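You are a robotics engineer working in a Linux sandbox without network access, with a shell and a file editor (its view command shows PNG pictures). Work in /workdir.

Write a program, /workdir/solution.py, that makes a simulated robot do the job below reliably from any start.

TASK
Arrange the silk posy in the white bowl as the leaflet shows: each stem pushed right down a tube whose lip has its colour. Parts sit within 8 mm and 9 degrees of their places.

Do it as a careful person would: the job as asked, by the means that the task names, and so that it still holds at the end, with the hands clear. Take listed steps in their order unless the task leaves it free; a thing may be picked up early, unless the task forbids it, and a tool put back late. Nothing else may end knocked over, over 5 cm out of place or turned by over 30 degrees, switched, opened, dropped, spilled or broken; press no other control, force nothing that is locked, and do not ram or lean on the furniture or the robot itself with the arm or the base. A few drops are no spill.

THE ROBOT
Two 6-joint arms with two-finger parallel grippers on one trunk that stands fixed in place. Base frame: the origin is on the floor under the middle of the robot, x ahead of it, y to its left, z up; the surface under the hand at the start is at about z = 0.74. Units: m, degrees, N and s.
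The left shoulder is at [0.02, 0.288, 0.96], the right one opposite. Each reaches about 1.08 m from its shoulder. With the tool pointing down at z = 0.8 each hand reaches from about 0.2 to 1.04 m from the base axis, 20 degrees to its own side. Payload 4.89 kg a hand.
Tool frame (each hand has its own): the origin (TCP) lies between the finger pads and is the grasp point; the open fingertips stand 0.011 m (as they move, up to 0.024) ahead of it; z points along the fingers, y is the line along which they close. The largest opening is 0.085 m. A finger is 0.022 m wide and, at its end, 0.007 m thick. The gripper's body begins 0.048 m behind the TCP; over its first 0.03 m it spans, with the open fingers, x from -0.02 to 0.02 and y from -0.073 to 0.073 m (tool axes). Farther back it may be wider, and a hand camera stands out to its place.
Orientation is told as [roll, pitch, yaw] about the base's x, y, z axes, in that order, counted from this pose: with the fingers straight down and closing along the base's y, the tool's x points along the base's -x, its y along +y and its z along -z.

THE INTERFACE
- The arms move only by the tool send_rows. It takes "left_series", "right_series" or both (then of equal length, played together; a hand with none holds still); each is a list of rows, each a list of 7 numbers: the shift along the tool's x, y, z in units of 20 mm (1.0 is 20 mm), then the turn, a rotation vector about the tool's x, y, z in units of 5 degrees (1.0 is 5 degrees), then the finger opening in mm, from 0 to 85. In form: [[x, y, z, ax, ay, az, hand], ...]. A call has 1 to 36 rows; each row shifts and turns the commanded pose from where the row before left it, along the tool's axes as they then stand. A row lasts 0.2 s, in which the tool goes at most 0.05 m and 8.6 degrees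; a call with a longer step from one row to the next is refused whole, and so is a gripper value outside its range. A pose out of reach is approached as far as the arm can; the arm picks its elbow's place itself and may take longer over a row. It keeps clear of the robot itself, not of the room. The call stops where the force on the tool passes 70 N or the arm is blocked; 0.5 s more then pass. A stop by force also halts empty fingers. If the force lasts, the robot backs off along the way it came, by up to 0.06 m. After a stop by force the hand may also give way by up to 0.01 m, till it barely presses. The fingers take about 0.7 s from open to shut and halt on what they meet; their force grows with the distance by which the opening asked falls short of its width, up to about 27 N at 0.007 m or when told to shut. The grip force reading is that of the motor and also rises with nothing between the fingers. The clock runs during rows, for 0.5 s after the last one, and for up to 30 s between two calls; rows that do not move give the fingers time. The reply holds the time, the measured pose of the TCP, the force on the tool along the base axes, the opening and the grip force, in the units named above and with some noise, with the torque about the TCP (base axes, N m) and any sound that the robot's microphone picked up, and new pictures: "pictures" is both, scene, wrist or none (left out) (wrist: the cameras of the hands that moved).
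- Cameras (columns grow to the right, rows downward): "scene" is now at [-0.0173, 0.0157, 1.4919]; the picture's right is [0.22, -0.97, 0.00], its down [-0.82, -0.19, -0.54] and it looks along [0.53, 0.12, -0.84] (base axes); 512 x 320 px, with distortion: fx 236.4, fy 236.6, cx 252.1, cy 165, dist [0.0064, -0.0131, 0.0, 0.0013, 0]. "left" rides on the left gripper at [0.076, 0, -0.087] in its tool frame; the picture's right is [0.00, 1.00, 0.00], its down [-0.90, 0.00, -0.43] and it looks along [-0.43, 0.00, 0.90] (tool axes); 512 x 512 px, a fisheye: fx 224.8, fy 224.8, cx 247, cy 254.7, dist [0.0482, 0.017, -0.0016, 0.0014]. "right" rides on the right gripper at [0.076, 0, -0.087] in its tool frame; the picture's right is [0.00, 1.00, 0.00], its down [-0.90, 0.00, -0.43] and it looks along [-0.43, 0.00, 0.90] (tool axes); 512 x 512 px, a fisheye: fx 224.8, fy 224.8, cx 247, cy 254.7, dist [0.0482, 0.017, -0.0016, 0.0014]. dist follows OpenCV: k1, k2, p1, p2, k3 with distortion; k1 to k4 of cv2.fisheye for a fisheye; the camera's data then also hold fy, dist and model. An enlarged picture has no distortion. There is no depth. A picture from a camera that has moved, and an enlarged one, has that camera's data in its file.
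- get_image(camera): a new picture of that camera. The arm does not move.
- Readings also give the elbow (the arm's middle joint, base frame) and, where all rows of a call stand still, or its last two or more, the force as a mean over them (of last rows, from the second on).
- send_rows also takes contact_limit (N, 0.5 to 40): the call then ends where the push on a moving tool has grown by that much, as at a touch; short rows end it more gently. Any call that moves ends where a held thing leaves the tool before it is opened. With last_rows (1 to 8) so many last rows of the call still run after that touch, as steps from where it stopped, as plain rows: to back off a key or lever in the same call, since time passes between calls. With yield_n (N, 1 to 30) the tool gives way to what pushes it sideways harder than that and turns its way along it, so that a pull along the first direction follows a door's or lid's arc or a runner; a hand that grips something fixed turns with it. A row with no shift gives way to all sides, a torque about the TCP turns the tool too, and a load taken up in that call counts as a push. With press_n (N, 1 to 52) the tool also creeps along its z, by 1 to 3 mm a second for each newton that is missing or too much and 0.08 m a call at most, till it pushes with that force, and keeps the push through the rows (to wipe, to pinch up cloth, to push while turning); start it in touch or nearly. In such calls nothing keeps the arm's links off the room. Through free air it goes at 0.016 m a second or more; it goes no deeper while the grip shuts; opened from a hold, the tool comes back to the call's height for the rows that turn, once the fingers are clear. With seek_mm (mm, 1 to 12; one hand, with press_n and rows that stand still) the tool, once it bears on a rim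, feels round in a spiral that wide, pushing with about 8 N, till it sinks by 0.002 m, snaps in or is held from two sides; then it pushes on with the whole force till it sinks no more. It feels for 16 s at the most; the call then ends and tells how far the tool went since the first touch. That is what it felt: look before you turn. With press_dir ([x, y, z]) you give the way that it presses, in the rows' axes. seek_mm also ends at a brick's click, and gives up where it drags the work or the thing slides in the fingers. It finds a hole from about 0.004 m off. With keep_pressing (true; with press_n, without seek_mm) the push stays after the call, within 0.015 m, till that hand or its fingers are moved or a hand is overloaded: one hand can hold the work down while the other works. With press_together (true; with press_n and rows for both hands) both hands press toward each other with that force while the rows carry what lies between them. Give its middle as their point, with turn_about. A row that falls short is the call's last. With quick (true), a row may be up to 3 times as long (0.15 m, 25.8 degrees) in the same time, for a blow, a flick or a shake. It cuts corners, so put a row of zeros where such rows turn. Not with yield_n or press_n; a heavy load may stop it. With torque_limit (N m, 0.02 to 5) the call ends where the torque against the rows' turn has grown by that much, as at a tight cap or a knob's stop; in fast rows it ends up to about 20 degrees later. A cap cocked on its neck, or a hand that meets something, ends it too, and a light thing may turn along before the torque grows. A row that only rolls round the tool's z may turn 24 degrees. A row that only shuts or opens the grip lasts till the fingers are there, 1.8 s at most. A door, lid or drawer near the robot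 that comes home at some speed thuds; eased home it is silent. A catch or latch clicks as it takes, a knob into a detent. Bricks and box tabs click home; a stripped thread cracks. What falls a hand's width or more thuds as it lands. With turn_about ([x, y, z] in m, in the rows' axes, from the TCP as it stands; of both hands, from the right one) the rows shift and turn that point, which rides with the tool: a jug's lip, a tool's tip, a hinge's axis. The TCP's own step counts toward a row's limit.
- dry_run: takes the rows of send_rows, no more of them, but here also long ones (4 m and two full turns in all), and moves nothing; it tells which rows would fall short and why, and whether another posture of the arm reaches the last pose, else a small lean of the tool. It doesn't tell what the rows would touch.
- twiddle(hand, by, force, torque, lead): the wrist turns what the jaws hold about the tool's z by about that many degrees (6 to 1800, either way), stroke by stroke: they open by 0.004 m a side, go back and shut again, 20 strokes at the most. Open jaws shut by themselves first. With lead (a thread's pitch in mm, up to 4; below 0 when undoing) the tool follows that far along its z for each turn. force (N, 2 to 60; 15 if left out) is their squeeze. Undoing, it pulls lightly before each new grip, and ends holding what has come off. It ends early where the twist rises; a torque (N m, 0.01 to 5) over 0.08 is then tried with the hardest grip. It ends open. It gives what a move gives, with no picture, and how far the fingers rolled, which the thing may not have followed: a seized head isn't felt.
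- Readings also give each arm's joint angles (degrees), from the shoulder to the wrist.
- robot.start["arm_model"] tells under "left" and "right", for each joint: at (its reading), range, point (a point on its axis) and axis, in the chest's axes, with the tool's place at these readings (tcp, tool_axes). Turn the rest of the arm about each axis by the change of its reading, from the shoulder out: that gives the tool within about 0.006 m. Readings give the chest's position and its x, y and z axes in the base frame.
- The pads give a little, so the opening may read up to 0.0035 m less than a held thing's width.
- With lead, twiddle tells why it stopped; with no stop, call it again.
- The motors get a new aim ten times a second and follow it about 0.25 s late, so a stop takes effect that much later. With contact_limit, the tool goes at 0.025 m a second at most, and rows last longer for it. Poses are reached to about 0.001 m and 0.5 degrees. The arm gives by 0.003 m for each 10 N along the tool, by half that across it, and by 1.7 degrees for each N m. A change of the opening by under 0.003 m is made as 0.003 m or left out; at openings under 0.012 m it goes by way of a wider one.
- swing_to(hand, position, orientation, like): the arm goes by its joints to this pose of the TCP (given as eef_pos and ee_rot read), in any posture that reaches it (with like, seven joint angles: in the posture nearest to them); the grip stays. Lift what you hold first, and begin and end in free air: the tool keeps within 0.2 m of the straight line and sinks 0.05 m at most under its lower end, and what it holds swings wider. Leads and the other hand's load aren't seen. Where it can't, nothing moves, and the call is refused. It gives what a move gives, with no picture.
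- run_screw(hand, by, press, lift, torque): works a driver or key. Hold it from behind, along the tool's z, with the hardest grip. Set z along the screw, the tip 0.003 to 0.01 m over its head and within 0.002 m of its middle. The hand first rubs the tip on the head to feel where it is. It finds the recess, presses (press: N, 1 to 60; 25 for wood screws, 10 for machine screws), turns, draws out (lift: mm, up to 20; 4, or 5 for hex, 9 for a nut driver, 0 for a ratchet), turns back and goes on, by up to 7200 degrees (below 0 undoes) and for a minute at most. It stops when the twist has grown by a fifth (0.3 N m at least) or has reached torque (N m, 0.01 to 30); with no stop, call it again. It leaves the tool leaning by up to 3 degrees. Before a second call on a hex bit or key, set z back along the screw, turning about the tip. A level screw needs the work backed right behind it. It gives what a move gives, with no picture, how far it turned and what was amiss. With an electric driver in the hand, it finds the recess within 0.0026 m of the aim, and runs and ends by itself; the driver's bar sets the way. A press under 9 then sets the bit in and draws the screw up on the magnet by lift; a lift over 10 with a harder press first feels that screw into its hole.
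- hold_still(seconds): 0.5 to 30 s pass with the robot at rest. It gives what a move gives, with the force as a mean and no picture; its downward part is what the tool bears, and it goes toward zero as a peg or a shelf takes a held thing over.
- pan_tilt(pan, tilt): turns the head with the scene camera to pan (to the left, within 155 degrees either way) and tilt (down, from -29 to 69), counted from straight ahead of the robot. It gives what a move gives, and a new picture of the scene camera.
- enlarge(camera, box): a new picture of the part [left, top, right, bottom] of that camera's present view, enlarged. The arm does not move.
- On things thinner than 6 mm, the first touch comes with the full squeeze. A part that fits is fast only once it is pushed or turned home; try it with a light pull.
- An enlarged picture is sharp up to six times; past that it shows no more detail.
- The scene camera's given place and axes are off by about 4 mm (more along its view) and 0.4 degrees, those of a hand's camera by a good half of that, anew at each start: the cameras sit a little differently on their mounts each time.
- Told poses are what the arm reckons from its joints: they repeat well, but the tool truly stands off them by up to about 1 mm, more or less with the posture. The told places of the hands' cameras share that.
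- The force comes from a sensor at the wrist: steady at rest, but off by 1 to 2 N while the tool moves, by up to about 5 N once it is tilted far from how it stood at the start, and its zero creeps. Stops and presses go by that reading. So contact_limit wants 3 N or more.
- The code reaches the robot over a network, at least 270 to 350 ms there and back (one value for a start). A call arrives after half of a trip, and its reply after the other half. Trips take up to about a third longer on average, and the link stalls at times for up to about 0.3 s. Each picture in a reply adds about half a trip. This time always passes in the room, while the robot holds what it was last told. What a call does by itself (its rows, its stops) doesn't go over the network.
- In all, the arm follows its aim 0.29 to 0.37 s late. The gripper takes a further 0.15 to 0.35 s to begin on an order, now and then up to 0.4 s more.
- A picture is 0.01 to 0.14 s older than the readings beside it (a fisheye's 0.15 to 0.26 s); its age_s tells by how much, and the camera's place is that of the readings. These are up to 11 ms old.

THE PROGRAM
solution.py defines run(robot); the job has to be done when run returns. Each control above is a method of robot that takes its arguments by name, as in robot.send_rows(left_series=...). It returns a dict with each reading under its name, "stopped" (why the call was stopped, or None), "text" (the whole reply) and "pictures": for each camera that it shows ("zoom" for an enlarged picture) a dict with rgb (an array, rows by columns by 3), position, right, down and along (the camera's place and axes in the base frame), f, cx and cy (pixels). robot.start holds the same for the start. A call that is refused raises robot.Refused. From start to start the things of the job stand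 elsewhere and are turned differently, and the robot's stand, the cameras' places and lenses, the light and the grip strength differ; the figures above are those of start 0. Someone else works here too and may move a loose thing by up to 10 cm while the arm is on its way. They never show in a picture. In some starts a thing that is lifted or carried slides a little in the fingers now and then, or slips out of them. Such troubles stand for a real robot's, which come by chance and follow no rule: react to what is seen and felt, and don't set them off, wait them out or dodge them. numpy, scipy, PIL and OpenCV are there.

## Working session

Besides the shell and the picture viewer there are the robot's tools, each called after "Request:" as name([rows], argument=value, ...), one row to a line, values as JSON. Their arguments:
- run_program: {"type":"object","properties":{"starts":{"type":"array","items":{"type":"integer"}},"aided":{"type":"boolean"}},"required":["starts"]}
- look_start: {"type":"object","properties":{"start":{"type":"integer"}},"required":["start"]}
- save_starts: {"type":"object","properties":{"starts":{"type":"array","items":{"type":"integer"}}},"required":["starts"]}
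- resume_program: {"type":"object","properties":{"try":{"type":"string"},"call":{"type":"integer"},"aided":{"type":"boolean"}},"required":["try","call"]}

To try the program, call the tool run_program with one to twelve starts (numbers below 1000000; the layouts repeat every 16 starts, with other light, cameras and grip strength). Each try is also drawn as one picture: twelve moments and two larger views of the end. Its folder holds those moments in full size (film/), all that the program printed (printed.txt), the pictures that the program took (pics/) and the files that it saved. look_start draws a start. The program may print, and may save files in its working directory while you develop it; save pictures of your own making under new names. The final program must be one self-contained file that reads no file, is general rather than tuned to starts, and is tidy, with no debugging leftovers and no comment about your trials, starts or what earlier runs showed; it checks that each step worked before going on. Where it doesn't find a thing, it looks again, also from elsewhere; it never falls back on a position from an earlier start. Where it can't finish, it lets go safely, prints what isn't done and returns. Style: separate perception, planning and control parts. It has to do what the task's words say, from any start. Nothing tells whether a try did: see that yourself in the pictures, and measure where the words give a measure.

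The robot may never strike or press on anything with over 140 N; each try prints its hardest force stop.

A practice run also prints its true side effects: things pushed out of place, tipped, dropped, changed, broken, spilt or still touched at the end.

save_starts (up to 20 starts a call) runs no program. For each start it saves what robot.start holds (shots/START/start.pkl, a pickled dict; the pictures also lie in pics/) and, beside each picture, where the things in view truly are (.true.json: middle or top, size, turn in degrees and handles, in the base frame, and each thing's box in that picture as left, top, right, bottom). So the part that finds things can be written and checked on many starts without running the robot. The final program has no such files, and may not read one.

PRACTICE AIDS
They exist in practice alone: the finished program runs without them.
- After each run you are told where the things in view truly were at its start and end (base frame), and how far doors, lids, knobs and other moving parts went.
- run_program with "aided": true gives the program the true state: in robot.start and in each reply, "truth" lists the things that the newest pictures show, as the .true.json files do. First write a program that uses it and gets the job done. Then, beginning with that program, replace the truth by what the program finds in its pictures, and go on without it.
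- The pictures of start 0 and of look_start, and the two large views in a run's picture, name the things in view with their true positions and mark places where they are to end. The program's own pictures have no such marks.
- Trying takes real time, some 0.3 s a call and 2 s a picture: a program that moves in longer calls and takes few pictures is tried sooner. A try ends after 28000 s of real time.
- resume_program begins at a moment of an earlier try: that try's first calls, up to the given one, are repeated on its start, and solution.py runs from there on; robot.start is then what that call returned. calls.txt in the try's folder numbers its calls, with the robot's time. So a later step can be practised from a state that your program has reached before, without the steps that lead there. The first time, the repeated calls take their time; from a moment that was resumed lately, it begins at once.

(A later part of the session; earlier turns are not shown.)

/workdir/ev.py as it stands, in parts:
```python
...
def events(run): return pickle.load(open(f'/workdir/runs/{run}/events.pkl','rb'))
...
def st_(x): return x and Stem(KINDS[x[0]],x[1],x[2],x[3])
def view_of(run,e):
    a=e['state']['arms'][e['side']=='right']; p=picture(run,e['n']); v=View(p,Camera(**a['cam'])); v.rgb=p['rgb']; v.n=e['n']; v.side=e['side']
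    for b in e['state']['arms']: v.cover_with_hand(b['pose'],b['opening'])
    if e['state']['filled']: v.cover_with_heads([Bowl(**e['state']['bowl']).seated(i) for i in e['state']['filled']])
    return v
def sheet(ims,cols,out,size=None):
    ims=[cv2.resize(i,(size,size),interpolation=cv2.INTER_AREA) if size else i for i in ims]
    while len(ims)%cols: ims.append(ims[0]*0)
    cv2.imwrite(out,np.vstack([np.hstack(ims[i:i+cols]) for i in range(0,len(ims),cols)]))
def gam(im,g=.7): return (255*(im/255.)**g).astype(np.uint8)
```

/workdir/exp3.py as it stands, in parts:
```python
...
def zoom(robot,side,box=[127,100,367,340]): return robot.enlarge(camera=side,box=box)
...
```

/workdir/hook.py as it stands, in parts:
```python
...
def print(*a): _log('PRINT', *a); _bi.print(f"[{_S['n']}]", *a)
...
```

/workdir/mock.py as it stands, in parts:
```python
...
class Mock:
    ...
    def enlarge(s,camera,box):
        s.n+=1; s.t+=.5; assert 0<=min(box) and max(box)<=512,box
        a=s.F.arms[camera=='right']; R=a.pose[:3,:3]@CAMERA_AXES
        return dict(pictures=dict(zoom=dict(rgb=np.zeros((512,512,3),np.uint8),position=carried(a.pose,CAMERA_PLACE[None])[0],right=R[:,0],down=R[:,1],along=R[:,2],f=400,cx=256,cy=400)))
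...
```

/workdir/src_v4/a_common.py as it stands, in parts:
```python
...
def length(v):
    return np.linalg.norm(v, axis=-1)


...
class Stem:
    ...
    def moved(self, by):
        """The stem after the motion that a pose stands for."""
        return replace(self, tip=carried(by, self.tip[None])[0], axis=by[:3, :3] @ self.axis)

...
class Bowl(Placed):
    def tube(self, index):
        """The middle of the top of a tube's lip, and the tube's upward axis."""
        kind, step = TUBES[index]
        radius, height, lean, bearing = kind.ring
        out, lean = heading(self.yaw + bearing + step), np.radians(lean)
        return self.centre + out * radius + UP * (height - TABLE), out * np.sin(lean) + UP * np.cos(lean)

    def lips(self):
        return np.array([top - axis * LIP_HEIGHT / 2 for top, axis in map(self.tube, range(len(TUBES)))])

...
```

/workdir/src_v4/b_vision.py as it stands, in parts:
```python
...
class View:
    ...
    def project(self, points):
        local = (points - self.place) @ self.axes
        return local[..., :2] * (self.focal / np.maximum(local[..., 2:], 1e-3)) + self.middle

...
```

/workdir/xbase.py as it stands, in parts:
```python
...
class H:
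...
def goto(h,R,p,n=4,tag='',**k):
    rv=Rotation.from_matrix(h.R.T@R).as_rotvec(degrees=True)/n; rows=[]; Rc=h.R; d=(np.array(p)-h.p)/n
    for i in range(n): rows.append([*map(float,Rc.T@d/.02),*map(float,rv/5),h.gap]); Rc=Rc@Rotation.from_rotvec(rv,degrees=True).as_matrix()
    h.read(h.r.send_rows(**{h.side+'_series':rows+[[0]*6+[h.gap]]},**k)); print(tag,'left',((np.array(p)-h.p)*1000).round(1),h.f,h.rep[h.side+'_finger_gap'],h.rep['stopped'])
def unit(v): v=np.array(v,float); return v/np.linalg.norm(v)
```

View /workdir/v/a.png

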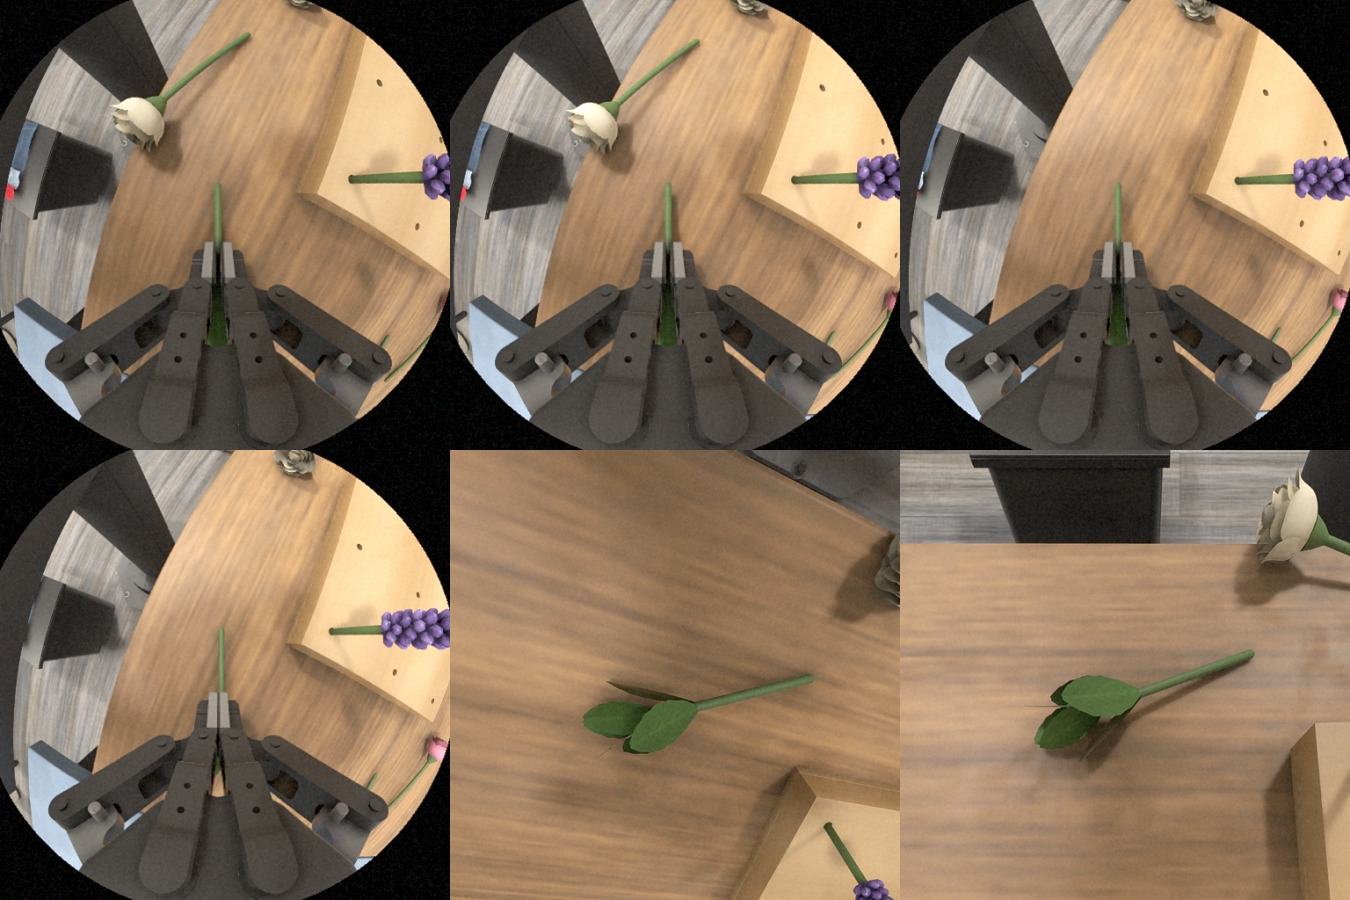

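```bash
cd /workdir && p(){ awk -v a=$2 -v b=$3 '{n=substr($0,2,4)+0; if(n>=a&&n<=b)print}' runs/$1/dev.txt | cut -c1-175; }; echo 39; grep -n "bowl" runs/022_start39/dev.txt | cut -c1-110; p 022_start39 640 730; echo 43;  p 022_start43 125 175
```

```text
39
1:[  43   81.0]   bowl ([0.4, -0.0], -0.1) [0, 1, 13, 16, 0, 0, 0, 5, 14, 17, 1, 0]
13:[  64  137.6]   bowl ([-0.8, 0.0], 0.0) [14]
30:[  95  221.7]   bowl ([0.4, -0.4], 0.3) [13]
47:[ 126  312.3]   bowl ([0.7, 0.8], -0.2) [14]
58:[ 141  373.8]   bowl ([-0.1, -7.6], 0.6) [12]
82:[ 215  530.3]   bowl ([0.1, -0.3], 0.1) [0, 0, 10, 10, 0, 0, 0, 2, 11, 17, 13, 0]
94:[ 240  599.0]   bowl ([-0.2, 1.1], 0.2) [14]
110:[ 274  681.6]   bowl ([0.7, -0.8], 0.1) [14]
126:[ 306  758.2]   bowl ([-0.2, -0.8], 0.1) [14]
143:[ 338  831.7]   bowl ([0.5, 0.1], 0.0) [16]
159:[ 368  904.4]   bowl ([-0.8, 1.4], 0.1) [15]
180:[ 408  996.2]   bowl ([0.5, -1.5], 0.1) [15]
201:[ 449 1098.2]   bowl ([-0.6, -0.3], -0.0) [15]
222:[ 490 1190.4]   bowl ([1.0, -0.2], 0.0) [16]
243:[ 530 1281.7]   bowl ([-0.9, 1.8], -0.1) [15]
264:[ 571 1384.0]   bowl ([0.7, -0.7], -0.0) [15]
285:[ 612 1489.6]   bowl ([-0.7, 0.8], -0.0) [13]
306:[ 653 1582.3]   bowl ([1.0, -1.2], 0.1) [15]
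327:[ 696 1701.5]   bowl None [1]
328:[ 696 1701.5] PRINT Looking again: the bowl is no longer where it was.
331:[ 728 1761.4]   bowl ([0.2, -0.2], -0.3) [0, 3, 12, 10, 4, 0, 0, 0, 7, 10, 0, 0]
348:[ 760 1838.0]   bowl ([-0.6, 1.4], -0.0) [13]
369:[ 802 1930.5]   bowl ([1.6, -1.1], 0.1) [12]
375:[ 821 1969.5]   bowl ([-1.9, -0.3], -0.1) [7, 7, 9, 8, 8]
[ 641 1558.3] GRIP right pink rose [0.44  0.301 0.91 ] pl 129.1 sl 20.0 side -0.0 at [0.6, -0.0, 11.8] score 0.82 gap 0.062 cost 0.0 tilt 49
[ 642 1561.8]   feel right False left 0.7  [0.4, 0.1, -2.1] 0.0626
[ 643 1564.0]   got True 0.0391
[ 648 1570.7]   held score 0.85 dtip [-1.8, -0.0, 1.5] dhead [0.6, -0.8, 0.6] truth-me [-0.6, -0.8, -0.8] along 0.1
[ 648 1570.7]   hold right pl 127.5 sl 21.2 side -0.3 at [0.1, 0.2, 12.0] score 0.85 gap 0.0391
[ 649 1575.6] INSERT right (15, 225)
[ 653 1582.3]   bowl ([1.0, -1.2], 0.1) [15]
[ 654 1585.6]   feel right False left 0.2 tip off 0.8 [-1.4, 0.3, -0.9] 0.0388
[ 655 1587.6]   pre tip off 0.8
[ 656 1591.8]   feel right False left 0.8 tip off 0.4 [-0.1, 1.5, 0.3] 0.0388
[ 658 1596.6]   feel right True left 5.7 tip off 0.5 [-0.4, 0.5, -0.5] 0.0388
[ 661 1601.1]   inserted True 15
[ 669 1620.5]   stem pink rose [0.477 0.176 0.762] score 0.83 dtip [-0.2, 2.3, 0.4] dhead [0.8, 1.5, -2.6] z [2.7, 19.0] truth-me [-1.2, -0.7, -0.7] along 1.0
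[ 673 1642.7]   weigh 0.9
[ 673 1642.7] GRIP right pink rose [0.478 0.178 0.759] pl 89.4 sl -94.0 side 0.0 at [-0.6, 0.0, 20.5] score 0.61 gap 0.01 cost 7.8 tilt 41
[ 674 1646.3]   feel right False left 1.2  [-2.2, -0.1, -0.7] 0.0099
[ 675 1648.5]   got True 0.0048
[ 676 1651.2]   feel right False left 1.2 tip off 0.8 [-1.7, 0.0, -1.1] 0.0044
[ 677 1652.6]   weigh 1.0
[ 682 1666.8]   held score 0.81 dtip [2.0, 1.9, 0.9] dhead [3.5, -0.6, 3.7] truth-me [-3.7, 0.1, -2.4] along -1.6
[ 682 1666.8]   hold right pl 88.3 sl -93.1 side 1.7 at [-0.6, 3.4, 21.2] score 0.81 gap 0.0044
[ 684 1671.0] GRIP left pink rose [0.443 0.42  0.914] pl 129.1 sl 20.0 side -0.0 at [0.6, 0.0, 11.8] score 0.81 gap 0.062 cost 0.0 tilt 38
[ 685 1674.6]   feel left False left 0.8  [-0.2, 0.0, 0.3] 0.0626
[ 686 1676.8]   got True 0.0394
[ 691 1683.5]   held score 0.82 dtip [0.7, -0.1, 0.4] dhead [-2.3, 1.8, -1.8] truth-me [-1.5, -1.9, -3.3] along -3.6
[ 691 1683.5]   hold left pl 128.4 sl 21.7 side -0.3 at [-2.1, -0.1, 12.8] score 0.82 gap 0.0394
[ 692 1690.2] INSERT left (14, 230)
[ 696 1701.5]   bowl None [1]
[ 696 1701.5] PRINT Looking again: the bowl is no longer where it was.
[ 696 1701.5] PUT DOWN left
[ 700 1718.6]   feel left False left 0.9 tip off 1.1 [-0.4, -0.1, 0.9] 0.0388
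[ 728 1761.4]   bowl ([0.2, -0.2], -0.3) [0, 3, 12, 10, 4, 0, 0, 0, 7, 10, 0, 0]
[ 728 1761.4] STOCK [  0.5826   0.1549 -12.0702] blocks 2 pink 0.76 red  0.68
43
[ 125  280.7]   held score 0.78 dtip [-0.2, 0.3, 1.2] dhead [-1.3, 1.1, 2.2] truth-me [2.8, -0.6, -0.5] along 0.1
[ 125  280.7]   hold left pl 51.3 sl 63.3 side 0.1 at [-2.3, 0.3, 16.5] score 0.78 gap 0.0045
[ 126  287.1] INSERT left (3, 180)
[ 128  289.6]   bowl ([1.0, 0.3], -0.1) [13]
[ 129  293.0]   feel left False left 0.2 tip off 0.2 [-0.6, -0.9, 1.7] 0.0045
[ 130  295.0]   pre tip off 0.6
[ 132  298.5]   feel left True left 20.9 tip off 0.3 [0.2, -1.9, 2.3] 0.0045
[ 133  319.6]    stop: stopped in row 3 (left hand): it sank and bears again, or is held from two sides; the commanded pose is now the measured one
[ 133  319.6]   SEEK [-2.5, 29.3, -21.0] sank 34.2
[ 135  325.3]   inserted False 2
[ 139  333.1]   held score 0.77 dtip [-1.1, 1.5, 1.8] dhead [1.7, -1.5, -2.0] truth-me [2.8, -0.3, -0.6] along -0.1
[ 139  333.1]   hold left pl 51.0 sl 66.7 side 0.0 at [-2.2, 0.5, 17.1] score 0.77 gap 0.0045
[ 140  339.6] INSERT left (3, 180)
[ 142  342.1]   bowl None [0]
[ 142  342.1] PRINT Looking again: the bowl is no longer where it was.
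[ 142  342.1] PUT DOWN left
[ 144  353.7]   feel left False left 1.2 tip off 1.4 [0.4, -0.8, 1.4] 0.0045
[ 171  396.8]   bowl ([0.1, -0.0], 0.1) [0, 0, 16, 14, 0, 0, 0, 9, 16, 16, 3, 0]
[ 171  396.8] STOCK [ 0.5017  0.1851 -0.0702] blocks 2 leaf 0.62 leaf 0.60 lave 0.53 lave 0.50 lave 0.49 lave 0.44 crea 0.74 crea 0.72 crea 0.62 crea 0.54 pink 0.65 pink 0.65 
```

```bash
cd /workdir && p(){ awk -v a=$2 -v b=$3 '{n=substr($0,2,4)+0; if(n>=a&&n<=b)print}' runs/$1/dev.txt | cut -c1-175; }; echo 34; p 022_start34 180 300 | grep -v "weigh\|feel"; p 022_start34 730 760 | grep -v "weigh\|feel"; echo 33;  p 022_start33 700 800 | grep -v "weigh"
```

```text
34
[ 186  427.5]   stem leaf sprig [0.732 0.232 0.757] score 0.80 dtip [-4.2, 0.4, 0.1] dhead [-4.2, -0.0, -0.3] z [2.4, 16.5] truth-me [1.0, 2.6, -1.5] along 0.8
[ 190  437.6] GRIP left leaf sprig [0.728 0.232 0.757] pl 51.7 sl 64.0 side 0.0 at [-3.3, 0.0, 18.9] score 0.63 gap 0.02 cost 1.9 tilt 17
[ 192  443.3]   got True 0.0044
[ 199  459.9]   held score 0.71 dtip [-0.0, 0.6, 0.4] dhead [1.5, 0.3, 0.0] truth-me [0.4, -2.5, -1.5] along 1.0
[ 199  459.9]   hold left pl 51.7 sl 63.6 side 1.0 at [-3.5, 0.8, 19.0] score 0.71 gap 0.0044
[ 200  466.6] INSERT left None
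[ 200  466.6] PRINT Looking again: the left hand cannot bring the leaf sprig to a tube.
[ 200  466.6] PUT DOWN left
[ 229  515.0]   bowl ([-0.1, -0.2], 0.3) [0, 9, 16, 16, 4, 0, 0, 0, 14, 13, 0, 0]
[ 229  515.0] STOCK [ 0.5538  0.1741 -0.8213] blocks 2 leaf 0.67 lave 0.53 lave 0.52 lave 0.50 lave 0.42 crea 0.68 crea 0.63 crea 0.63 crea 0.59 pink 0.71 pink 0.66 pink 0.66 
[ 236  536.5]   stem leaf sprig [0.705 0.462 0.76 ] score 0.85 dtip [-1.0, 2.0, -1.3] dhead [-0.9, 1.9, -1.6] z [2.5, 18.5] truth-me [2.2, -0.4, -2.8] along -0.1
[ 236  536.5]   stem cream rose [0.649 0.397 0.762] score 0.73 dtip [-1.1, 0.5, 1.4] dhead [-0.6, 2.9, 4.5] z [3.7, 26.5] truth-me [-0.7, -1.5, -5.5] along -0.4
[ 239  542.3] GRIP left leaf sprig [0.705 0.464 0.759] pl 51.7 sl 64.0 side 0.0 at [-3.3, 0.0, 18.9] score 0.67 gap 0.02 cost 0.7 tilt 16
[ 241  547.8]   got True 0.0044
[ 248  563.0]   held score 0.70 dtip [-0.4, 0.5, 0.2] dhead [0.2, -0.6, -1.1] truth-me [1.2, -1.8, -2.4] along -0.1
[ 248  563.0]   hold left pl 52.1 sl 64.8 side 0.4 at [-3.1, 0.1, 18.5] score 0.70 gap 0.0044
[ 249  569.5] INSERT left None
[ 249  569.5] PRINT Looking again: the left hand cannot bring the leaf sprig to a tube.
[ 249  569.5] PUT DOWN left
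[ 280  627.5]   bowl ([-0.3, -0.3], 0.2) [0, 4, 15, 16, 0, 0, 0, 2, 15, 16, 0, 0]
[ 280  627.5] STOCK [ 0.5538  0.174  -0.7733] blocks 2 leaf 0.65 lave 0.51 lave 0.50 lave 0.50 lave 0.50 crea 0.64 crea 0.61 crea 0.60 crea 0.59 pink 0.69 pink 0.67 pink 0.62 
[ 287  648.0]   stem leaf sprig [ 0.413 -0.309  0.751] score 0.84 dtip [99.4, -30.4, -97.0] dhead [3.9, 2.4, 6.1] z [2.6, 16.8] truth-me [-1.2, -2.0, -1.7] along 0.9
[ 290  654.4] GRIP right leaf sprig [ 0.417 -0.306  0.757] pl 50.9 sl -82.0 side 0.0 at [0.9, -0.0, 18.4] score 0.65 gap 0.02 cost 3.7 tilt 1
[ 292  660.3]   got True 0.0044
[ 295  667.0] PUT DOWN right
[ 730 1746.6]   bowl ([0.4, 1.5], -0.0) [15]
[ 732 1752.0]   pre tip off 0.5
[ 738 1765.0]   inserted True 14
[ 744 1779.2]   stem pink rose [ 0.605 -0.264  0.765] score 0.84 dtip [2.0, 3.2, 1.1] dhead [2.3, 2.2, -5.4] z [3.4, 19.2] 
[ 747 1785.0] GRIP right pink rose [ 0.607 -0.262  0.759] pl 130.4 sl 72.0 side -0.0 at [0.6, -0.0, 10.2] score 0.56 gap 0.06 cost 4.7 tilt 11
[ 749 1790.6]   got True 0.0389
[ 757 1806.8]   held score 0.69 dtip [0.8, -1.8, -0.2] dhead [0.8, -0.6, 1.3] 
[ 757 1806.8]   hold right pl 128.9 sl 71.5 side 0.6 at [0.4, 1.2, 10.9] score 0.69 gap 0.0389
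[ 759 1815.0] INSERT right None
[ 759 1815.0] PRINT Looking again: the right hand cannot bring the pink rose to a tube.
[ 759 1815.0] PUT DOWN right
33
[ 706 1517.8]   stem pink rose [0.709 0.528 0.768] score 0.83 dtip [0.3, -0.3, 0.8] dhead [1.9, 0.9, -8.4] z [3.1, 19.7] truth-me [-0.7, -0.2, -0.3] along -0.5
[ 709 1524.9] GRIP left pink rose [0.711 0.529 0.76 ] pl 70.6 sl 82.0 side 0.0 at [-0.6, 0.0, 15.9] score 0.64 gap 0.02 cost 0.2 tilt 1
[ 710 1528.5]   feel left False left 0.1  [0.0, 0.1, 0.8] 0.0196
[ 711 1530.5]   got True 0.0048
[ 712 1533.3]   feel left False left 0.9 tip off 1.1 [0.5, 0.1, 0.2] 0.0048
[ 718 1548.9]   held score 0.78 dtip [0.0, 0.8, 1.3] dhead [-0.5, -0.0, 0.2] truth-me [0.3, -0.5, -1.0] along -0.3
[ 718 1548.9]   hold left pl 70.4 sl 82.4 side -0.1 at [-0.4, -0.5, 15.3] score 0.78 gap 0.0048
[ 720 1553.4] GRIP right pink rose [0.519 0.36  0.969] pl 129.1 sl 20.0 side -0.0 at [0.6, -0.0, 11.8] score 0.78 gap 0.062 cost 0.0 tilt 40
[ 721 1557.0]   feel right False left 0.7  [-0.4, -4.2, 2.8] 0.0624
[ 722 1559.2]   got True 0.0392
[ 727 1566.1]   held score 0.78 dtip [0.1, 0.3, -0.7] dhead [0.3, 0.1, -0.9] truth-me [0.1, 0.5, -0.4] along -0.7
[ 727 1566.1]   hold right pl 129.3 sl 19.9 side 0.1 at [0.5, -0.4, 11.8] score 0.78 gap 0.0392
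[ 728 1571.9] INSERT right (12, 135)
[ 732 1578.2]   bowl ([0.7, 0.3], -0.0) [15]
[ 733 1581.6]   feel right False left 0.8 tip off 0.1 [-0.3, 1.7, -1.1] 0.0388
[ 734 1583.6]   pre tip off 0.9
[ 736 1587.3]   feel right True left 22.3 tip off 0.5 [0.3, 1.8, -0.9] 0.0388
[ 737 1596.8]    stop: stopped in row 3 (right hand): it sank and bears again, or is held from two sides; the commanded pose is now the measured one
[ 737 1596.8]   SEEK [-6.3, 1.3, -30.4] sank 31.0
[ 740 1601.8]   NOT SEATED pink rose 1 
[ 747 1617.6]   NOT SEATED pink rose 3 
[ 747 1617.6] PRINT Looking again: a stem does not stand in its tube.
[ 773 1662.0]   bowl ([0.2, -0.2], -0.1) [0, 0, 11, 8, 0, 0, 0, 5, 14, 14, 6, 0]
[ 773 1662.0] STOCK [0.5183 0.1472 1.874 ] blocks 2 pink 0.70 pink 0.66 pink 0.66 pink 0.62 red  0.65
[ 780 1682.1]   stem pink rose [0.429 0.659 0.762] NONE
[ 780 1682.1] PRINT Looking again: the pink rose is no longer where it was.
```

```bash
cd /workdir && export OMP_NUM_THREADS=1 && grep -c "inserted" runs/022_*/dev.txt | tr '\n' ' '; echo; grep -B2 -A3 "SEEK" runs/022_*/dev.txt | grep -v "stop:" | cut -c6-170; grep "inserted False" runs/022_*/dev.txt
cat > t21.py <<'EOF'
from ev import *
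import glob
def above_looks(run):
    E=events(run); out=[]
    for i,e in enumerate(E):
        if e['tag']=='look':
            a=e['state']['arms'][e['side']=='right']
            if a['held'] and not any(x['tag']=='held' and e['n'] in x['views'] for x in E[i:i+4]): out.append((e,a))
    return out
if __name__=='__main__':
  ims=[]
  for run,n in (('022_start33',732),('022_start43',128),('022_start42',996)):
    for e,a in above_looks(run):
        if e['n']==n:
            v=view_of(run,e); s=st_(a['held']).moved(a['pose']); im=gam(v.rgb[...,::-1]).copy()
            for q in v.project(s.at(np.array([0,.02,.04]))): cv2.circle(im,tuple(np.round(q).astype(int)),2,(255,255,0),-1)
            for q in v.project(Bowl(**e['state']['bowl']).lips()): cv2.circle(im,tuple(np.round(q).astype(int)),2,(255,0,255),-1)
            c=s.at(s.kind.length/2); print(c.round(4),[t for t in e['truth'] if length(np.array(t['centre'])-c)<.03])
            ims.append(im)
  sheet(ims,3,'v/a.png')
EOF
python3 t21.py
```

```text
runs/022_start28/dev.txt:17 runs/022_start30/dev.txt:17 runs/022_start31/dev.txt:18 runs/022_start33/dev.txt:16 runs/022_start34/dev.txt:21 runs/022_start39/dev.txt:18 runs/022_start42/dev.txt:16 runs/022_start43/dev.txt:21 
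022_start28/dev.txt-[ 150  354.0]   feel right True left 21.9 tip off 0.8 [-0.9, 0.6, 0.8] 0.0046
022_start28/dev.txt:[ 151  363.6]   SEEK [3.4, 19.1, -23.4] sank 30.2
022_start28/dev.txt-[ 154  368.4]   inserted True 3
022_start28/dev.txt-[ 162  387.5]   stem leaf sprig [0.378 0.358 0.758] score 0.82 dtip [3.5, 0.4, -1.8] dhead [3.4, 1.1, -1.7] z [2.7, 16.7] truth-me [-0.1, 0.2, 2.
022_start28/dev.txt-[ 162  387.5]   stem cream rose [0.427 0.214 0.758] score 0.79 dtip [2.5, 1.7, 0.0] dhead [2.0, 2.0, 0.4] z [2.3, 18.5] truth-me [-0.5, 0.8, -0.4

022_start30/dev.txt-[ 178  424.9]   feel left True left 21.1 tip off 0.3 [1.0, 0.3, -0.2] 0.0046
022_start30/dev.txt:[ 179  431.9]   SEEK [0.4, -16.3, -21.1] sank 26.6
022_start30/dev.txt-[ 182  436.6]   inserted True 3
022_start30/dev.txt-[ 190  451.5]   stem leaf sprig [0.339 0.487 0.747] score 0.79 dtip [-1.4, 0.6, 0.7] dhead [0.9, 2.2, 11.7] z [3.0, 18.6] truth-me [-1.4, 0.1, -3
022_start30/dev.txt-[ 190  451.5]   stem lavender stem [0.464 0.494 0.843] score 0.53 dtip [-1.4, -1.0, 0.0] dhead [-1.4, -1.0, 0.0] z [8.0, 103.0] truth-me [0.3, 0.

022_start30/dev.txt-[ 232  554.8]   feel left True left 4.0 tip off 0.8 [2.4, 0.5, -0.1] 0.0046
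022_start30/dev.txt:[ 233  561.7]   SEEK [4.6, 0.4, -6.5] sank 7.9
022_start30/dev.txt-[ 236  566.3]   inserted True 4
022_start30/dev.txt-[ 243  584.2]   stem lavender stem [ 0.481 -0.092  0.843] score 0.66 dtip [3.3, 0.0, 0.0] dhead [3.3, 0.0, 0.0] z [8.0, 103.0] truth-me [-0.4, 0.
022_start30/dev.txt-[ 246  590.1]   weigh 1.7

022_start30/dev.txt-[ 814 1828.3]   feel right True left 23.0 tip off 1.3 [-1.2, -1.3, -0.9] 0.0399
022_start30/dev.txt:[ 815 1834.4]   SEEK [6.8, -0.4, -26.3] sank 27.2
022_start30/dev.txt-[ 818 1839.1]   inserted True 16
022_start30/dev.txt-[ 824 1850.0]   stem red rose [0.314 0.412 0.761] score 0.72 dtip [-0.3, 4.5, 0.0] dhead [-1.3, 4.4, -2.0] z [2.3, 18.9] 
022_start30/dev.txt-[ 827 1856.4]   weigh 0.6

022_start31/dev.txt-[ 244  532.6]   feel right True left 11.7 tip off 0.4 [-0.6, 0.9, 2.0] 0.0044
022_start31/dev.txt:[ 245  547.4]   SEEK [9.3, -2.9, -3.5] sank 8.1
022_start31/dev.txt-[ 248  551.9]   inserted True 4
022_start31/dev.txt-[ 255  570.6]   stem lavender stem [0.461 0.544 0.843] score 0.71 dtip [1.2, -0.8, 0.0] dhead [1.2, -0.8, 0.0] z [8.0, 103.0] truth-me [0.5, 0.4,
022_start31/dev.txt-[ 260  580.2]   weigh 1.0

022_start33/dev.txt-[ 736 1587.3]   feel right True left 22.3 tip off 0.5 [0.3, 1.8, -0.9] 0.0388
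022_start33/dev.txt:[ 737 1596.8]   SEEK [-6.3, 1.3, -30.4] sank 31.0
022_start33/dev.txt-[ 740 1601.8]   NOT SEATED pink rose 1 
022_start33/dev.txt-[ 747 1617.6]   NOT SEATED pink rose 3 
022_start33/dev.txt-[ 747 1617.6] PRINT Looking again: a stem does not stand in its tube.

022_start34/dev.txt-[  99  232.8]   feel left True left 8.1 tip off 1.0 [-0.9, 1.0, 1.0] 0.0044
022_start34/dev.txt:[ 100  246.3]   SEEK [0.5, -8.7, -10.6] sank 13.7
022_start34/dev.txt-[ 103  251.1]   inserted True 2
022_start34/dev.txt-[ 111  270.6]   stem leaf sprig [ 0.721 -0.093  0.757] score 0.85 dtip [-0.2, -2.7, -1.3] dhead [-0.6, -2.7, 0.4] z [2.3, 17.8] truth-me [-2.6, 3
022_start34/dev.txt-[ 114  276.3]   weigh -0.8

022_start34/dev.txt-[ 492 1153.5]   feel right True left 22.3 tip off 0.4 [-1.7, 0.0, 0.1] 0.0393
022_start34/dev.txt:[ 493 1161.5]   SEEK [-3.8, 10.0, -28.5] sank 30.0
022_start34/dev.txt-[ 496 1166.2]   inserted True 9
022_start34/dev.txt-[ 506 1193.6]   stem cream rose [0.708 0.026 0.764] score 0.85 dtip [0.1, 1.5, 1.3] dhead [-0.3, 0.5, -3.8] z [3.6, 19.9] truth-me [-0.6, 1.0, -1
022_start34/dev.txt-[ 509 1200.4]   weigh -0.2

022_start34/dev.txt-[ 910 2136.7]   feel right True left 23.3 tip off 0.6 [-1.3, -1.4, -1.0] 0.0397
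022_start34/dev.txt:[ 911 2146.6]   SEEK [11.1, 1.8, -33.6] sank 35.4
022_start34/dev.txt-[ 913 2152.1]   inserted False 15
022_start34/dev.txt-[ 919 2169.4]   held score 0.70 dtip [0.7, 3.3, 5.1] dhead [0.7, 0.1, 1.2] truth-me [-0.5, 0.2, 0.2] along -0.1
022_start34/dev.txt-[ 919 2169.4]   hold right pl 127.9 sl 20.0 side 2.5 at [2.8, -0.0, 11.0] score 0.70 gap 0.0397

022_start34/dev.txt-[ 928 2196.7]   feel right True left 23.7 tip off 0.8 [-0.4, 0.0, -0.2] 0.0393
022_start34/dev.txt:[ 929 2211.1]   SEEK [13.5, 3.6, -34.1] sank 36.5
022_start34/dev.txt-[ 931 2216.7]   inserted False 15
022_start34/dev.txt-[ 937 2234.0]   held score 0.69 dtip [-2.5, 9.0, 16.4] dhead [0.5, -1.3, 2.1] truth-me [-0.9, 0.4, -0.2] along -0.5
022_start34/dev.txt-[ 937 2234.0]   hold right pl 125.7 sl 21.5 side 10.2 at [3.5, -1.3, 10.4] score 0.69 gap 0.0384

022_start39/dev.txt-[  68  148.2]   feel left True left 5.7 tip off 0.3 [-2.5, -1.1, -1.8] 0.0044
022_start39/dev.txt:[  69  155.8]   SEEK [-5.8, -0.7, -8.3] sank 10.2
022_start39/dev.txt-[  72  160.6]   inserted True 1
022_start39/dev.txt-[  79  176.2]   stem leaf sprig [ 0.435 -0.35   0.757] score 0.84 dtip [0.2, 1.5, 0.6] dhead [0.6, 1.3, 1.2] z [2.9, 18.2] truth-me [-2.4, 1.7, -
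022_start39/dev.txt-[  82  182.9]   weigh 1.0

022_start39/dev.txt-[  99  230.9]   feel right True left 20.6 tip off 0.4 [-0.8, 0.8, 0.2] 0.0044
022_start39/dev.txt:[ 100  238.7]   SEEK [-3.4, 15.3, -21.8] sank 26.8
022_start39/dev.txt-[ 103  243.2]   inserted True 2
022_start39/dev.txt-[ 111  264.2]   stem leaf sprig [0.704 0.592 0.748] score 0.86 dtip [38.1, -75.9, -97.1] dhead [0.2, -5.9, 8.5] z [3.3, 16.8] truth-me [-2.8, 0.3
022_start39/dev.txt-[ 114  274.7]   weigh -0.6

022_start39/dev.txt-[ 131  325.0]   feel left True left 11.6 tip off 0.6 [0.4, -0.6, 0.1] 0.0044
022_start39/dev.txt:[ 132  341.4]   SEEK [-1.1, -11.7, -4.3] sank 10.1
022_start39/dev.txt-[ 134  346.9]   inserted False 2
022_start39/dev.txt-[ 138  360.2]   held score 0.73 dtip [1.1, 0.4, 2.7] dhead [-1.1, -3.1, -1.9] truth-me [1.6, -1.3, -2.4] along -0.4
022_start39/dev.txt-[ 138  360.2]   hold left pl 50.7 sl 66.4 side -0.7 at [-2.8, -0.5, 18.4] score 0.73 gap 0.0044

022_start42/dev.txt-[ 999 2513.4]   feel left False left 0.8 tip off 0.7 [-0.3, -1.8, -1.1] 0.0445
022_start42/dev.txt-[1001 2517.1]   feel left True left 11.0 tip off 0.6 [-0.2, -1.7, -1.1] 0.0445
022_start42/dev.txt:[1002 2534.9]   SEEK [-3.5, 0.5, -1.0] sank 1.0
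022_start42/dev.txt-[1005 2540.1]   NOT SEATED red rose 1 
022_start42/dev.txt-[1011 2549.7]   NOT SEATED red rose 3 
022_start42/dev.txt-[1011 2549.7] PRINT Looking again: a stem does not stand in its tube.

022_start43/dev.txt-[ 132  298.5]   feel left True left 20.9 tip off 0.3 [0.2, -1.9, 2.3] 0.0045
022_start43/dev.txt:[ 133  319.6]   SEEK [-2.5, 29.3, -21.0] sank 34.2
022_start43/dev.txt-[ 135  325.3]   inserted False 2
022_start43/dev.txt-[ 139  333.1]   held score 0.77 dtip [-1.1, 1.5, 1.8] dhead [1.7, -1.5, -2.0] truth-me [2.8, -0.3, -0.6] along -0.1
022_start43/dev.txt-[ 139  333.1]   hold left pl 51.0 sl 66.7 side 0.0 at [-2.2, 0.5, 17.1] score 0.77 gap 0.0045

022_start43/dev.txt-[ 427 1012.1]   feel right True left 22.4 tip off 1.0 [0.0, 1.4, -0.5] 0.0387
022_start43/dev.txt:[ 428 1021.0]   SEEK [-12.7, 7.2, -31.7] sank 34.6
022_start43/dev.txt-[ 430 1026.6]   inserted False 8
022_start43/dev.txt-[ 436 1038.3]   held score 0.73 dtip [-0.1, 4.0, 8.9] dhead [1.2, -0.6, 3.0] truth-me [-0.1, -0.5, -1.3] along -0.4
022_start43/dev.txt-[ 436 1038.3]   hold right pl 106.3 sl 27.9 side 4.2 at [3.5, -1.8, 10.0] score 0.73 gap 0.0387
runs/022_start31/dev.txt:[ 589 1354.2]   inserted False 12
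runs/022_start34/dev.txt:[ 541 1276.0]   inserted False 9
runs/022_start34/dev.txt:[ 913 2152.1]   inserted False 15
runs/022_start34/dev.txt:[ 931 2216.7]   inserted False 15
runs/022_start34/dev.txt:[ 948 2271.6]   inserted False 15
runs/022_start39/dev.txt:[ 134  346.9]   inserted False 2
runs/022_start43/dev.txt:[ 135  325.3]   inserted False 2
runs/022_start43/dev.txt:[ 430 1026.6]   inserted False 8
runs/022_start43/dev.txt:[ 785 1851.4]   inserted False 14
runs/022_start43/dev.txt:[ 804 1899.8]   inserted False 14
[0.5677 0.1493 0.9395] [{'name': 'pink rose', 'centre': [0.568, 0.149, 0.939], 'size': [0.04, 0.04, 0.145], 'yaw': -33.0, 'tilt': 15, 'foot_top_z': [0.862, 1.017]}]
[0.5021 0.0674 0.9115] [{'name': 'leaf sprig', 'centre': [0.504, 0.066, 0.91], 'size': [0.037, 0.038, 0.122], 'yaw': -23.0, 'tilt': 36, 'foot_top_z': [0.846, 0.975]}]
[0.5717 0.1426 0.9528] []
```

View /workdir/v/a.png

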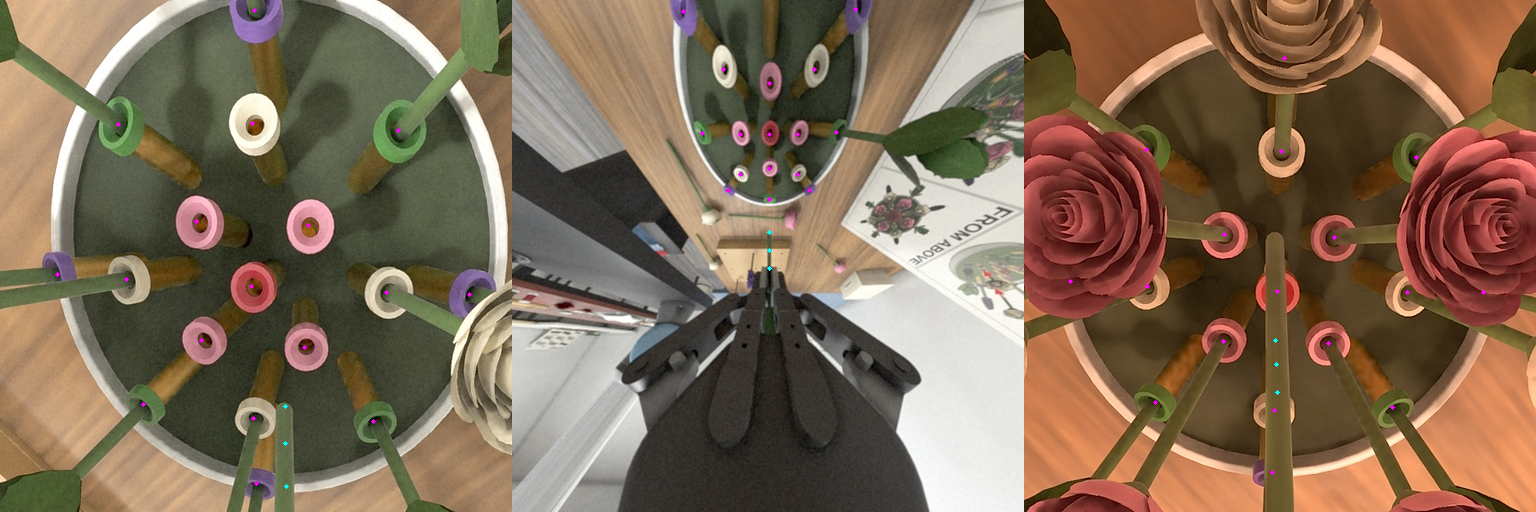

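```bash
cd /workdir && export OMP_NUM_THREADS=1 && awk '{n=substr($0,2,4)+0; if(n>=405&&n<=452)print}' runs/022_start43/dev.txt | cut -c1-170; cat > q.py <<'EOF'
from t21 import *
run='022_start43'
E=events(run)
for e,a in above_looks(run):
    if 415<e['n']<427:
        h=st_(a['held']); print(e['n'],e['side'],h.tip.tolist(),h.axis.tolist(), e['state']['bowl'])
for e in E:
    if e['tag']=='insert' and e['n']==430: print(e['state']['bowl']); b=Bowl(**e['state']['bowl']); print([ (i,[x.round(5).tolist() for x in b.tube(i)]) for i in range(8,12)])
EOF
python3 q.py
```

```text
[ 409  975.4]   held score 0.67 dtip [-0.3, 2.5, -0.5] dhead [2.0, 2.4, -0.7] truth-me [-1.3, -1.4, 0.5] along 1.3
[ 409  975.4]   hold left pl 52.9 sl 82.2 side 1.1 at [-0.8, 1.3, 18.2] score 0.67 gap 0.0045
[ 411  979.8] GRIP right cream rose [0.522 0.423 0.969] pl 109.2 sl 28.0 side 0.0 at [0.8, 0.0, 11.6] score 0.67 gap 0.062 cost 0.0 tilt 41
[ 412  983.4]   feel right False left 0.2  [-0.9, -0.2, 1.2] 0.0624
[ 413  986.0]   got True 0.0396
[ 418  992.5]   held score 0.69 dtip [0.8, -0.8, -0.1] dhead [-1.1, -0.1, 0.8] truth-me [-0.6, -0.5, 0.1] along 0.5
[ 418  992.5]   hold right pl 108.5 sl 27.2 side 0.4 at [2.0, -0.1, 11.0] score 0.69 gap 0.0396
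[ 419  997.7] INSERT right (11, 180)
[ 423 1003.2]   bowl ([-1.1, 1.7], 0.1) [14]
[ 424 1006.5]   feel right False left 0.6 tip off 0.6 [-0.1, 1.1, 0.3] 0.0396
[ 425 1008.4]   pre tip off 1.1
[ 427 1012.1]   feel right True left 22.4 tip off 1.0 [0.0, 1.4, -0.5] 0.0387
[ 428 1021.0]    stop: stopped in row 3 (right hand): it sank and bears again, or is held from two sides; the commanded pose is now the measured one
[ 428 1021.0]   SEEK [-12.7, 7.2, -31.7] sank 34.6
[ 430 1026.6]   inserted False 8
[ 436 1038.3]   held score 0.73 dtip [-0.1, 4.0, 8.9] dhead [1.2, -0.6, 3.0] truth-me [-0.1, -0.5, -1.3] along -0.4
[ 436 1038.3]   hold right pl 106.3 sl 27.9 side 4.2 at [3.5, -1.8, 10.0] score 0.73 gap 0.0387
[ 437 1044.2] INSERT right (11, 170)
[ 441 1050.8]   bowl ([-0.1, -0.7], -0.1) [14]
[ 442 1054.1]   feel right False left 0.6 tip off 0.0 [0.0, 1.1, 0.8] 0.0387
[ 443 1056.0]   pre tip off 0.2
[ 444 1060.2]   feel right False left 0.3 tip off 0.1 [-0.8, 1.5, 0.8] 0.0387
[ 446 1064.4]   feel right True left 7.4 tip off 0.5 [-0.8, 1.1, 0.4] 0.0387
[ 449 1069.4]   inserted True 9
423 right [0.05168610134585503, -0.0007852312985574539, 0.10742485040576721] [-0.45779137820234744, 0.006521440137897177, -0.8890357275509926] {'x': np.float64(0.502729917532203), 'y': np.float64(0.1834810902143786), 'yaw': np.float64(-0.4869008790361144)}
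{'x': np.float64(0.5015840328202833), 'y': np.float64(0.18516872374034182), 'yaw': np.float64(-0.406555073391555)}
[(8, [[0.53342, 0.21655, 0.8154], [0.28964, 0.28556, 0.91355]]), (9, [[0.4702, 0.217, 0.8154], [-0.28556, 0.28964, 0.91355]]), (10, [[0.46975, 0.15379, 0.8154], [-0.28964, -0.28556, 0.91355]]), (11, [[0.53297, 0.15334, 0.8154], [0.28556, -0.28964, 0.91355]])]
```

```bash
cd /workdir && cat > x4.py <<'EOF'

TIP=np.array([0.05168610134585503, -0.0007852312985574539, 0.10742485040576721]); LIP=np.array([0.53297, 0.15334, 0.8154]); AX=np.array([0.28556, -0.28964, 0.91355])
def run(robot):
    import io, contextlib
    h=H(robot,'right',0); R0=h.R.copy(); V=unit(R0[:,1]-AX*(R0[:,1]@AX)); U=np.cross(V,AX); U*=np.sign(U@R0[:,0])
    def at(u,v,d): return LIP+U*u/1000+V*v/1000-AX*d/1000-R0@TIP
    def where(): t=h.p+h.R@TIP-LIP; return (1000*np.array([t@U,t@V,-t@AX])).round(1)
    def quiet(*a,**k):
        with contextlib.redirect_stdout(io.StringIO()): goto(*a,**k)
    def pic():
        robot.enlarge(camera='right',box=[217,220,277,280])
    print(where())
    for u,v in [(0,0),(1.5,0),(-1.5,0),(0,1.5),(0,-1.5),(3,0),(-3,0),(0,3),(0,-3),(0,0),(4.5,0),(-4.5,0),(0,4.5),(0,-4.5),(0,0)]:
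        quiet(h,R0,at(u,v,-5),2)
        quiet(h,R0,at(u,v,11),8,contact_limit=7); st=h.rep['stopped']; f=h.f
        print(u,v,'->',where(),'touch' if st else 'free',f,h.rep['right_finger_gap'])
        if (u,v)==(0,0): pic()
        quiet(h,R0,at(u,v,-5),4)
    pic()
EOF
cat xbase.py x4.py > solution.py
```

```text
(no output)
```

Request:
resume_program(try="022_start43", call=425)

```text
start 43: the program ran to its end; ended at 1100 s after 49 calls; force stops 0; side effects: ps cream0 is still touched; picture: runs/024_start43/film.png
truly, at the start (base frame, m): posy bowl middle [0.503, 0.174, 0.779], turned -90.0 degrees; leaf sprig middle [0.619, 0.611, 0.75], turned -15.0 degrees; leaf sprig middle [0.601, 0.059, 0.75], turned -43.0 degrees; leaf sprig middle [0.604, 0.328, 0.75], turned -26.0 degrees; leaf sprig middle [0.391, -0.285, 0.75], turned -98.0 degrees; lavender stem middle [0.391, 0.394, 0.808], turned -90.0 degrees; lavender stem middle [0.392, -0.195, 0.808], turned 0.0 degrees; lavender stem middle [0.463, 0.544, 0.808], turned 90.0 degrees; lavender stem middle [0.462, -0.047, 0.808], turned 180.0 degrees; cream rose middle [0.606, 0.374, 0.751], turned 162.0 degrees; cream rose middle [0.378, 0.1, 0.751], turned 14.0 degrees; cream rose middle [0.339, 0.423, 0.752], turned -14.0 degrees; cream rose middle [0.33, -0.069, 0.752], turned 7.0 degrees; pink rose middle [0.466, 0.309, 0.752], turned 73.0 degrees; pink rose middle [0.488, 0.044, 0.751], turned 88.0 degrees; pink rose middle [0.479, 0.672, 0.751], turned 155.0 degrees
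truly, at the end (base frame, m): posy bowl middle [0.502, 0.184, 0.779], turned -91.0 degrees; leaf sprig middle [0.5, 0.267, 0.835], turned 148.0 degrees; leaf sprig middle [0.585, 0.184, 0.835], turned 43.0 degrees; leaf sprig middle [0.42, 0.182, 0.836], turned -113.0 degrees; leaf sprig middle [0.504, 0.101, 0.835], turned -32.0 degrees; lavender stem middle [0.439, 0.249, 0.834], turned 161.0 degrees; lavender stem middle [0.566, 0.119, 0.834], turned 14.0 degrees; lavender stem middle [0.567, 0.248, 0.834], turned 180.0 degrees; lavender stem middle [0.437, 0.12, 0.834], turned 141.0 degrees; cream rose middle [0.55, 0.131, 0.878], turned -31.0 degrees; cream rose middle [0.378, 0.1, 0.751], turned 14.0 degrees; cream rose middle [0.336, 0.424, 0.751], turned -14.0 degrees; cream rose middle [0.327, -0.069, 0.751], turned 7.0 degrees; pink rose middle [0.467, 0.312, 0.751], turned 73.0 degrees; pink rose middle [0.488, 0.044, 0.751], turned 88.0 degrees; pink rose middle [0.479, 0.672, 0.751], turned 155.0 degrees
[-0.2 -1.  -5.4]
0 0 -> [0.1 0.4 1.6] touch [-0.2  1.1  0.4] 0.0387
1.5 0 -> [1.3 0.4 1.6] touch [0.2 1.  1.1] 0.0387
-1.5 0 -> [-1.9 -0.1  1.6] touch [0.6 0.9 1.1] 0.0387
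0 1.5 -> [1.1 1.8 2. ] touch [-0.6  0.8  1.7] 0.0387
0 -1.5 -> [-0.3 -0.9  1.8] touch [1.1 0.5 1.1] 0.0387
3 0 -> [ 2.2 -0.   1.9] touch [0.2 1.3 0.8] 0.0387
-3 0 -> [-2.6  0.3  1.7] touch [-0.2  1.3  1.1] 0.0387
0 3 -> [ 0.3  5.1 10.4] free [1.3 2.8 1.8] 0.0387
0 -3 -> [ 0.1 -3.7 11.8] free [-1.8 -0.1  0.4] 0.0387
0 0 -> [-0.9  0.3  1.6] touch [-0.3  1.1  1.7] 0.0387
4.5 0 -> [ 4.1 -0.6 10.3] free [0.1 1.7 0.9] 0.0387
-4.5 0 -> [-5.   0.2  1.8] touch [-0.3  1.7  1.4] 0.0387
0 4.5 -> [-0.   6.3 10.7] free [1.2 2.5 0.9] 0.0387
0 -4.5 -> [-0.3 -5.6 11.2] free [0.3 1.9 0.4] 0.0387
0 0 -> [0.5 0.6 1.8] touch [0.1 0.2 2.1] 0.0387
```

```bash
cd /workdir && export OMP_NUM_THREADS=1 && cat > q.py <<'EOF'
from t21 import *
import glob
fs=sorted(glob.glob('runs/024_start43/pics/*zoom.png')); print(fs)
ims=[gam(cv2.imread(f)) for f in fs[-4:]]
run='022_start43'
for e,a in above_looks(run):
    if e['n'] in (423,441):
        v=view_of(run,e); s=st_(a['held']).moved(a['pose']); im=gam(v.rgb[...,::-1]).copy()
        for q in v.project(s.at(np.array([0,.02,.04]))): cv2.circle(im,tuple(np.round(q).astype(int)),2,(255,255,0),-1)
        for q in v.project(Bowl(**e['state']['bowl']).lips()): cv2.circle(im,tuple(np.round(q).astype(int)),2,(255,0,255),-1)
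        ims.append(im)
sheet(ims,3,'v/a.png')
EOF
python3 q.py
```

```text
['runs/024_start43/pics/482_zoom.png', 'runs/024_start43/pics/511_zoom.png', 'runs/024_start43/pics/528_zoom.png', 'runs/024_start43/pics/530_zoom.png']
```

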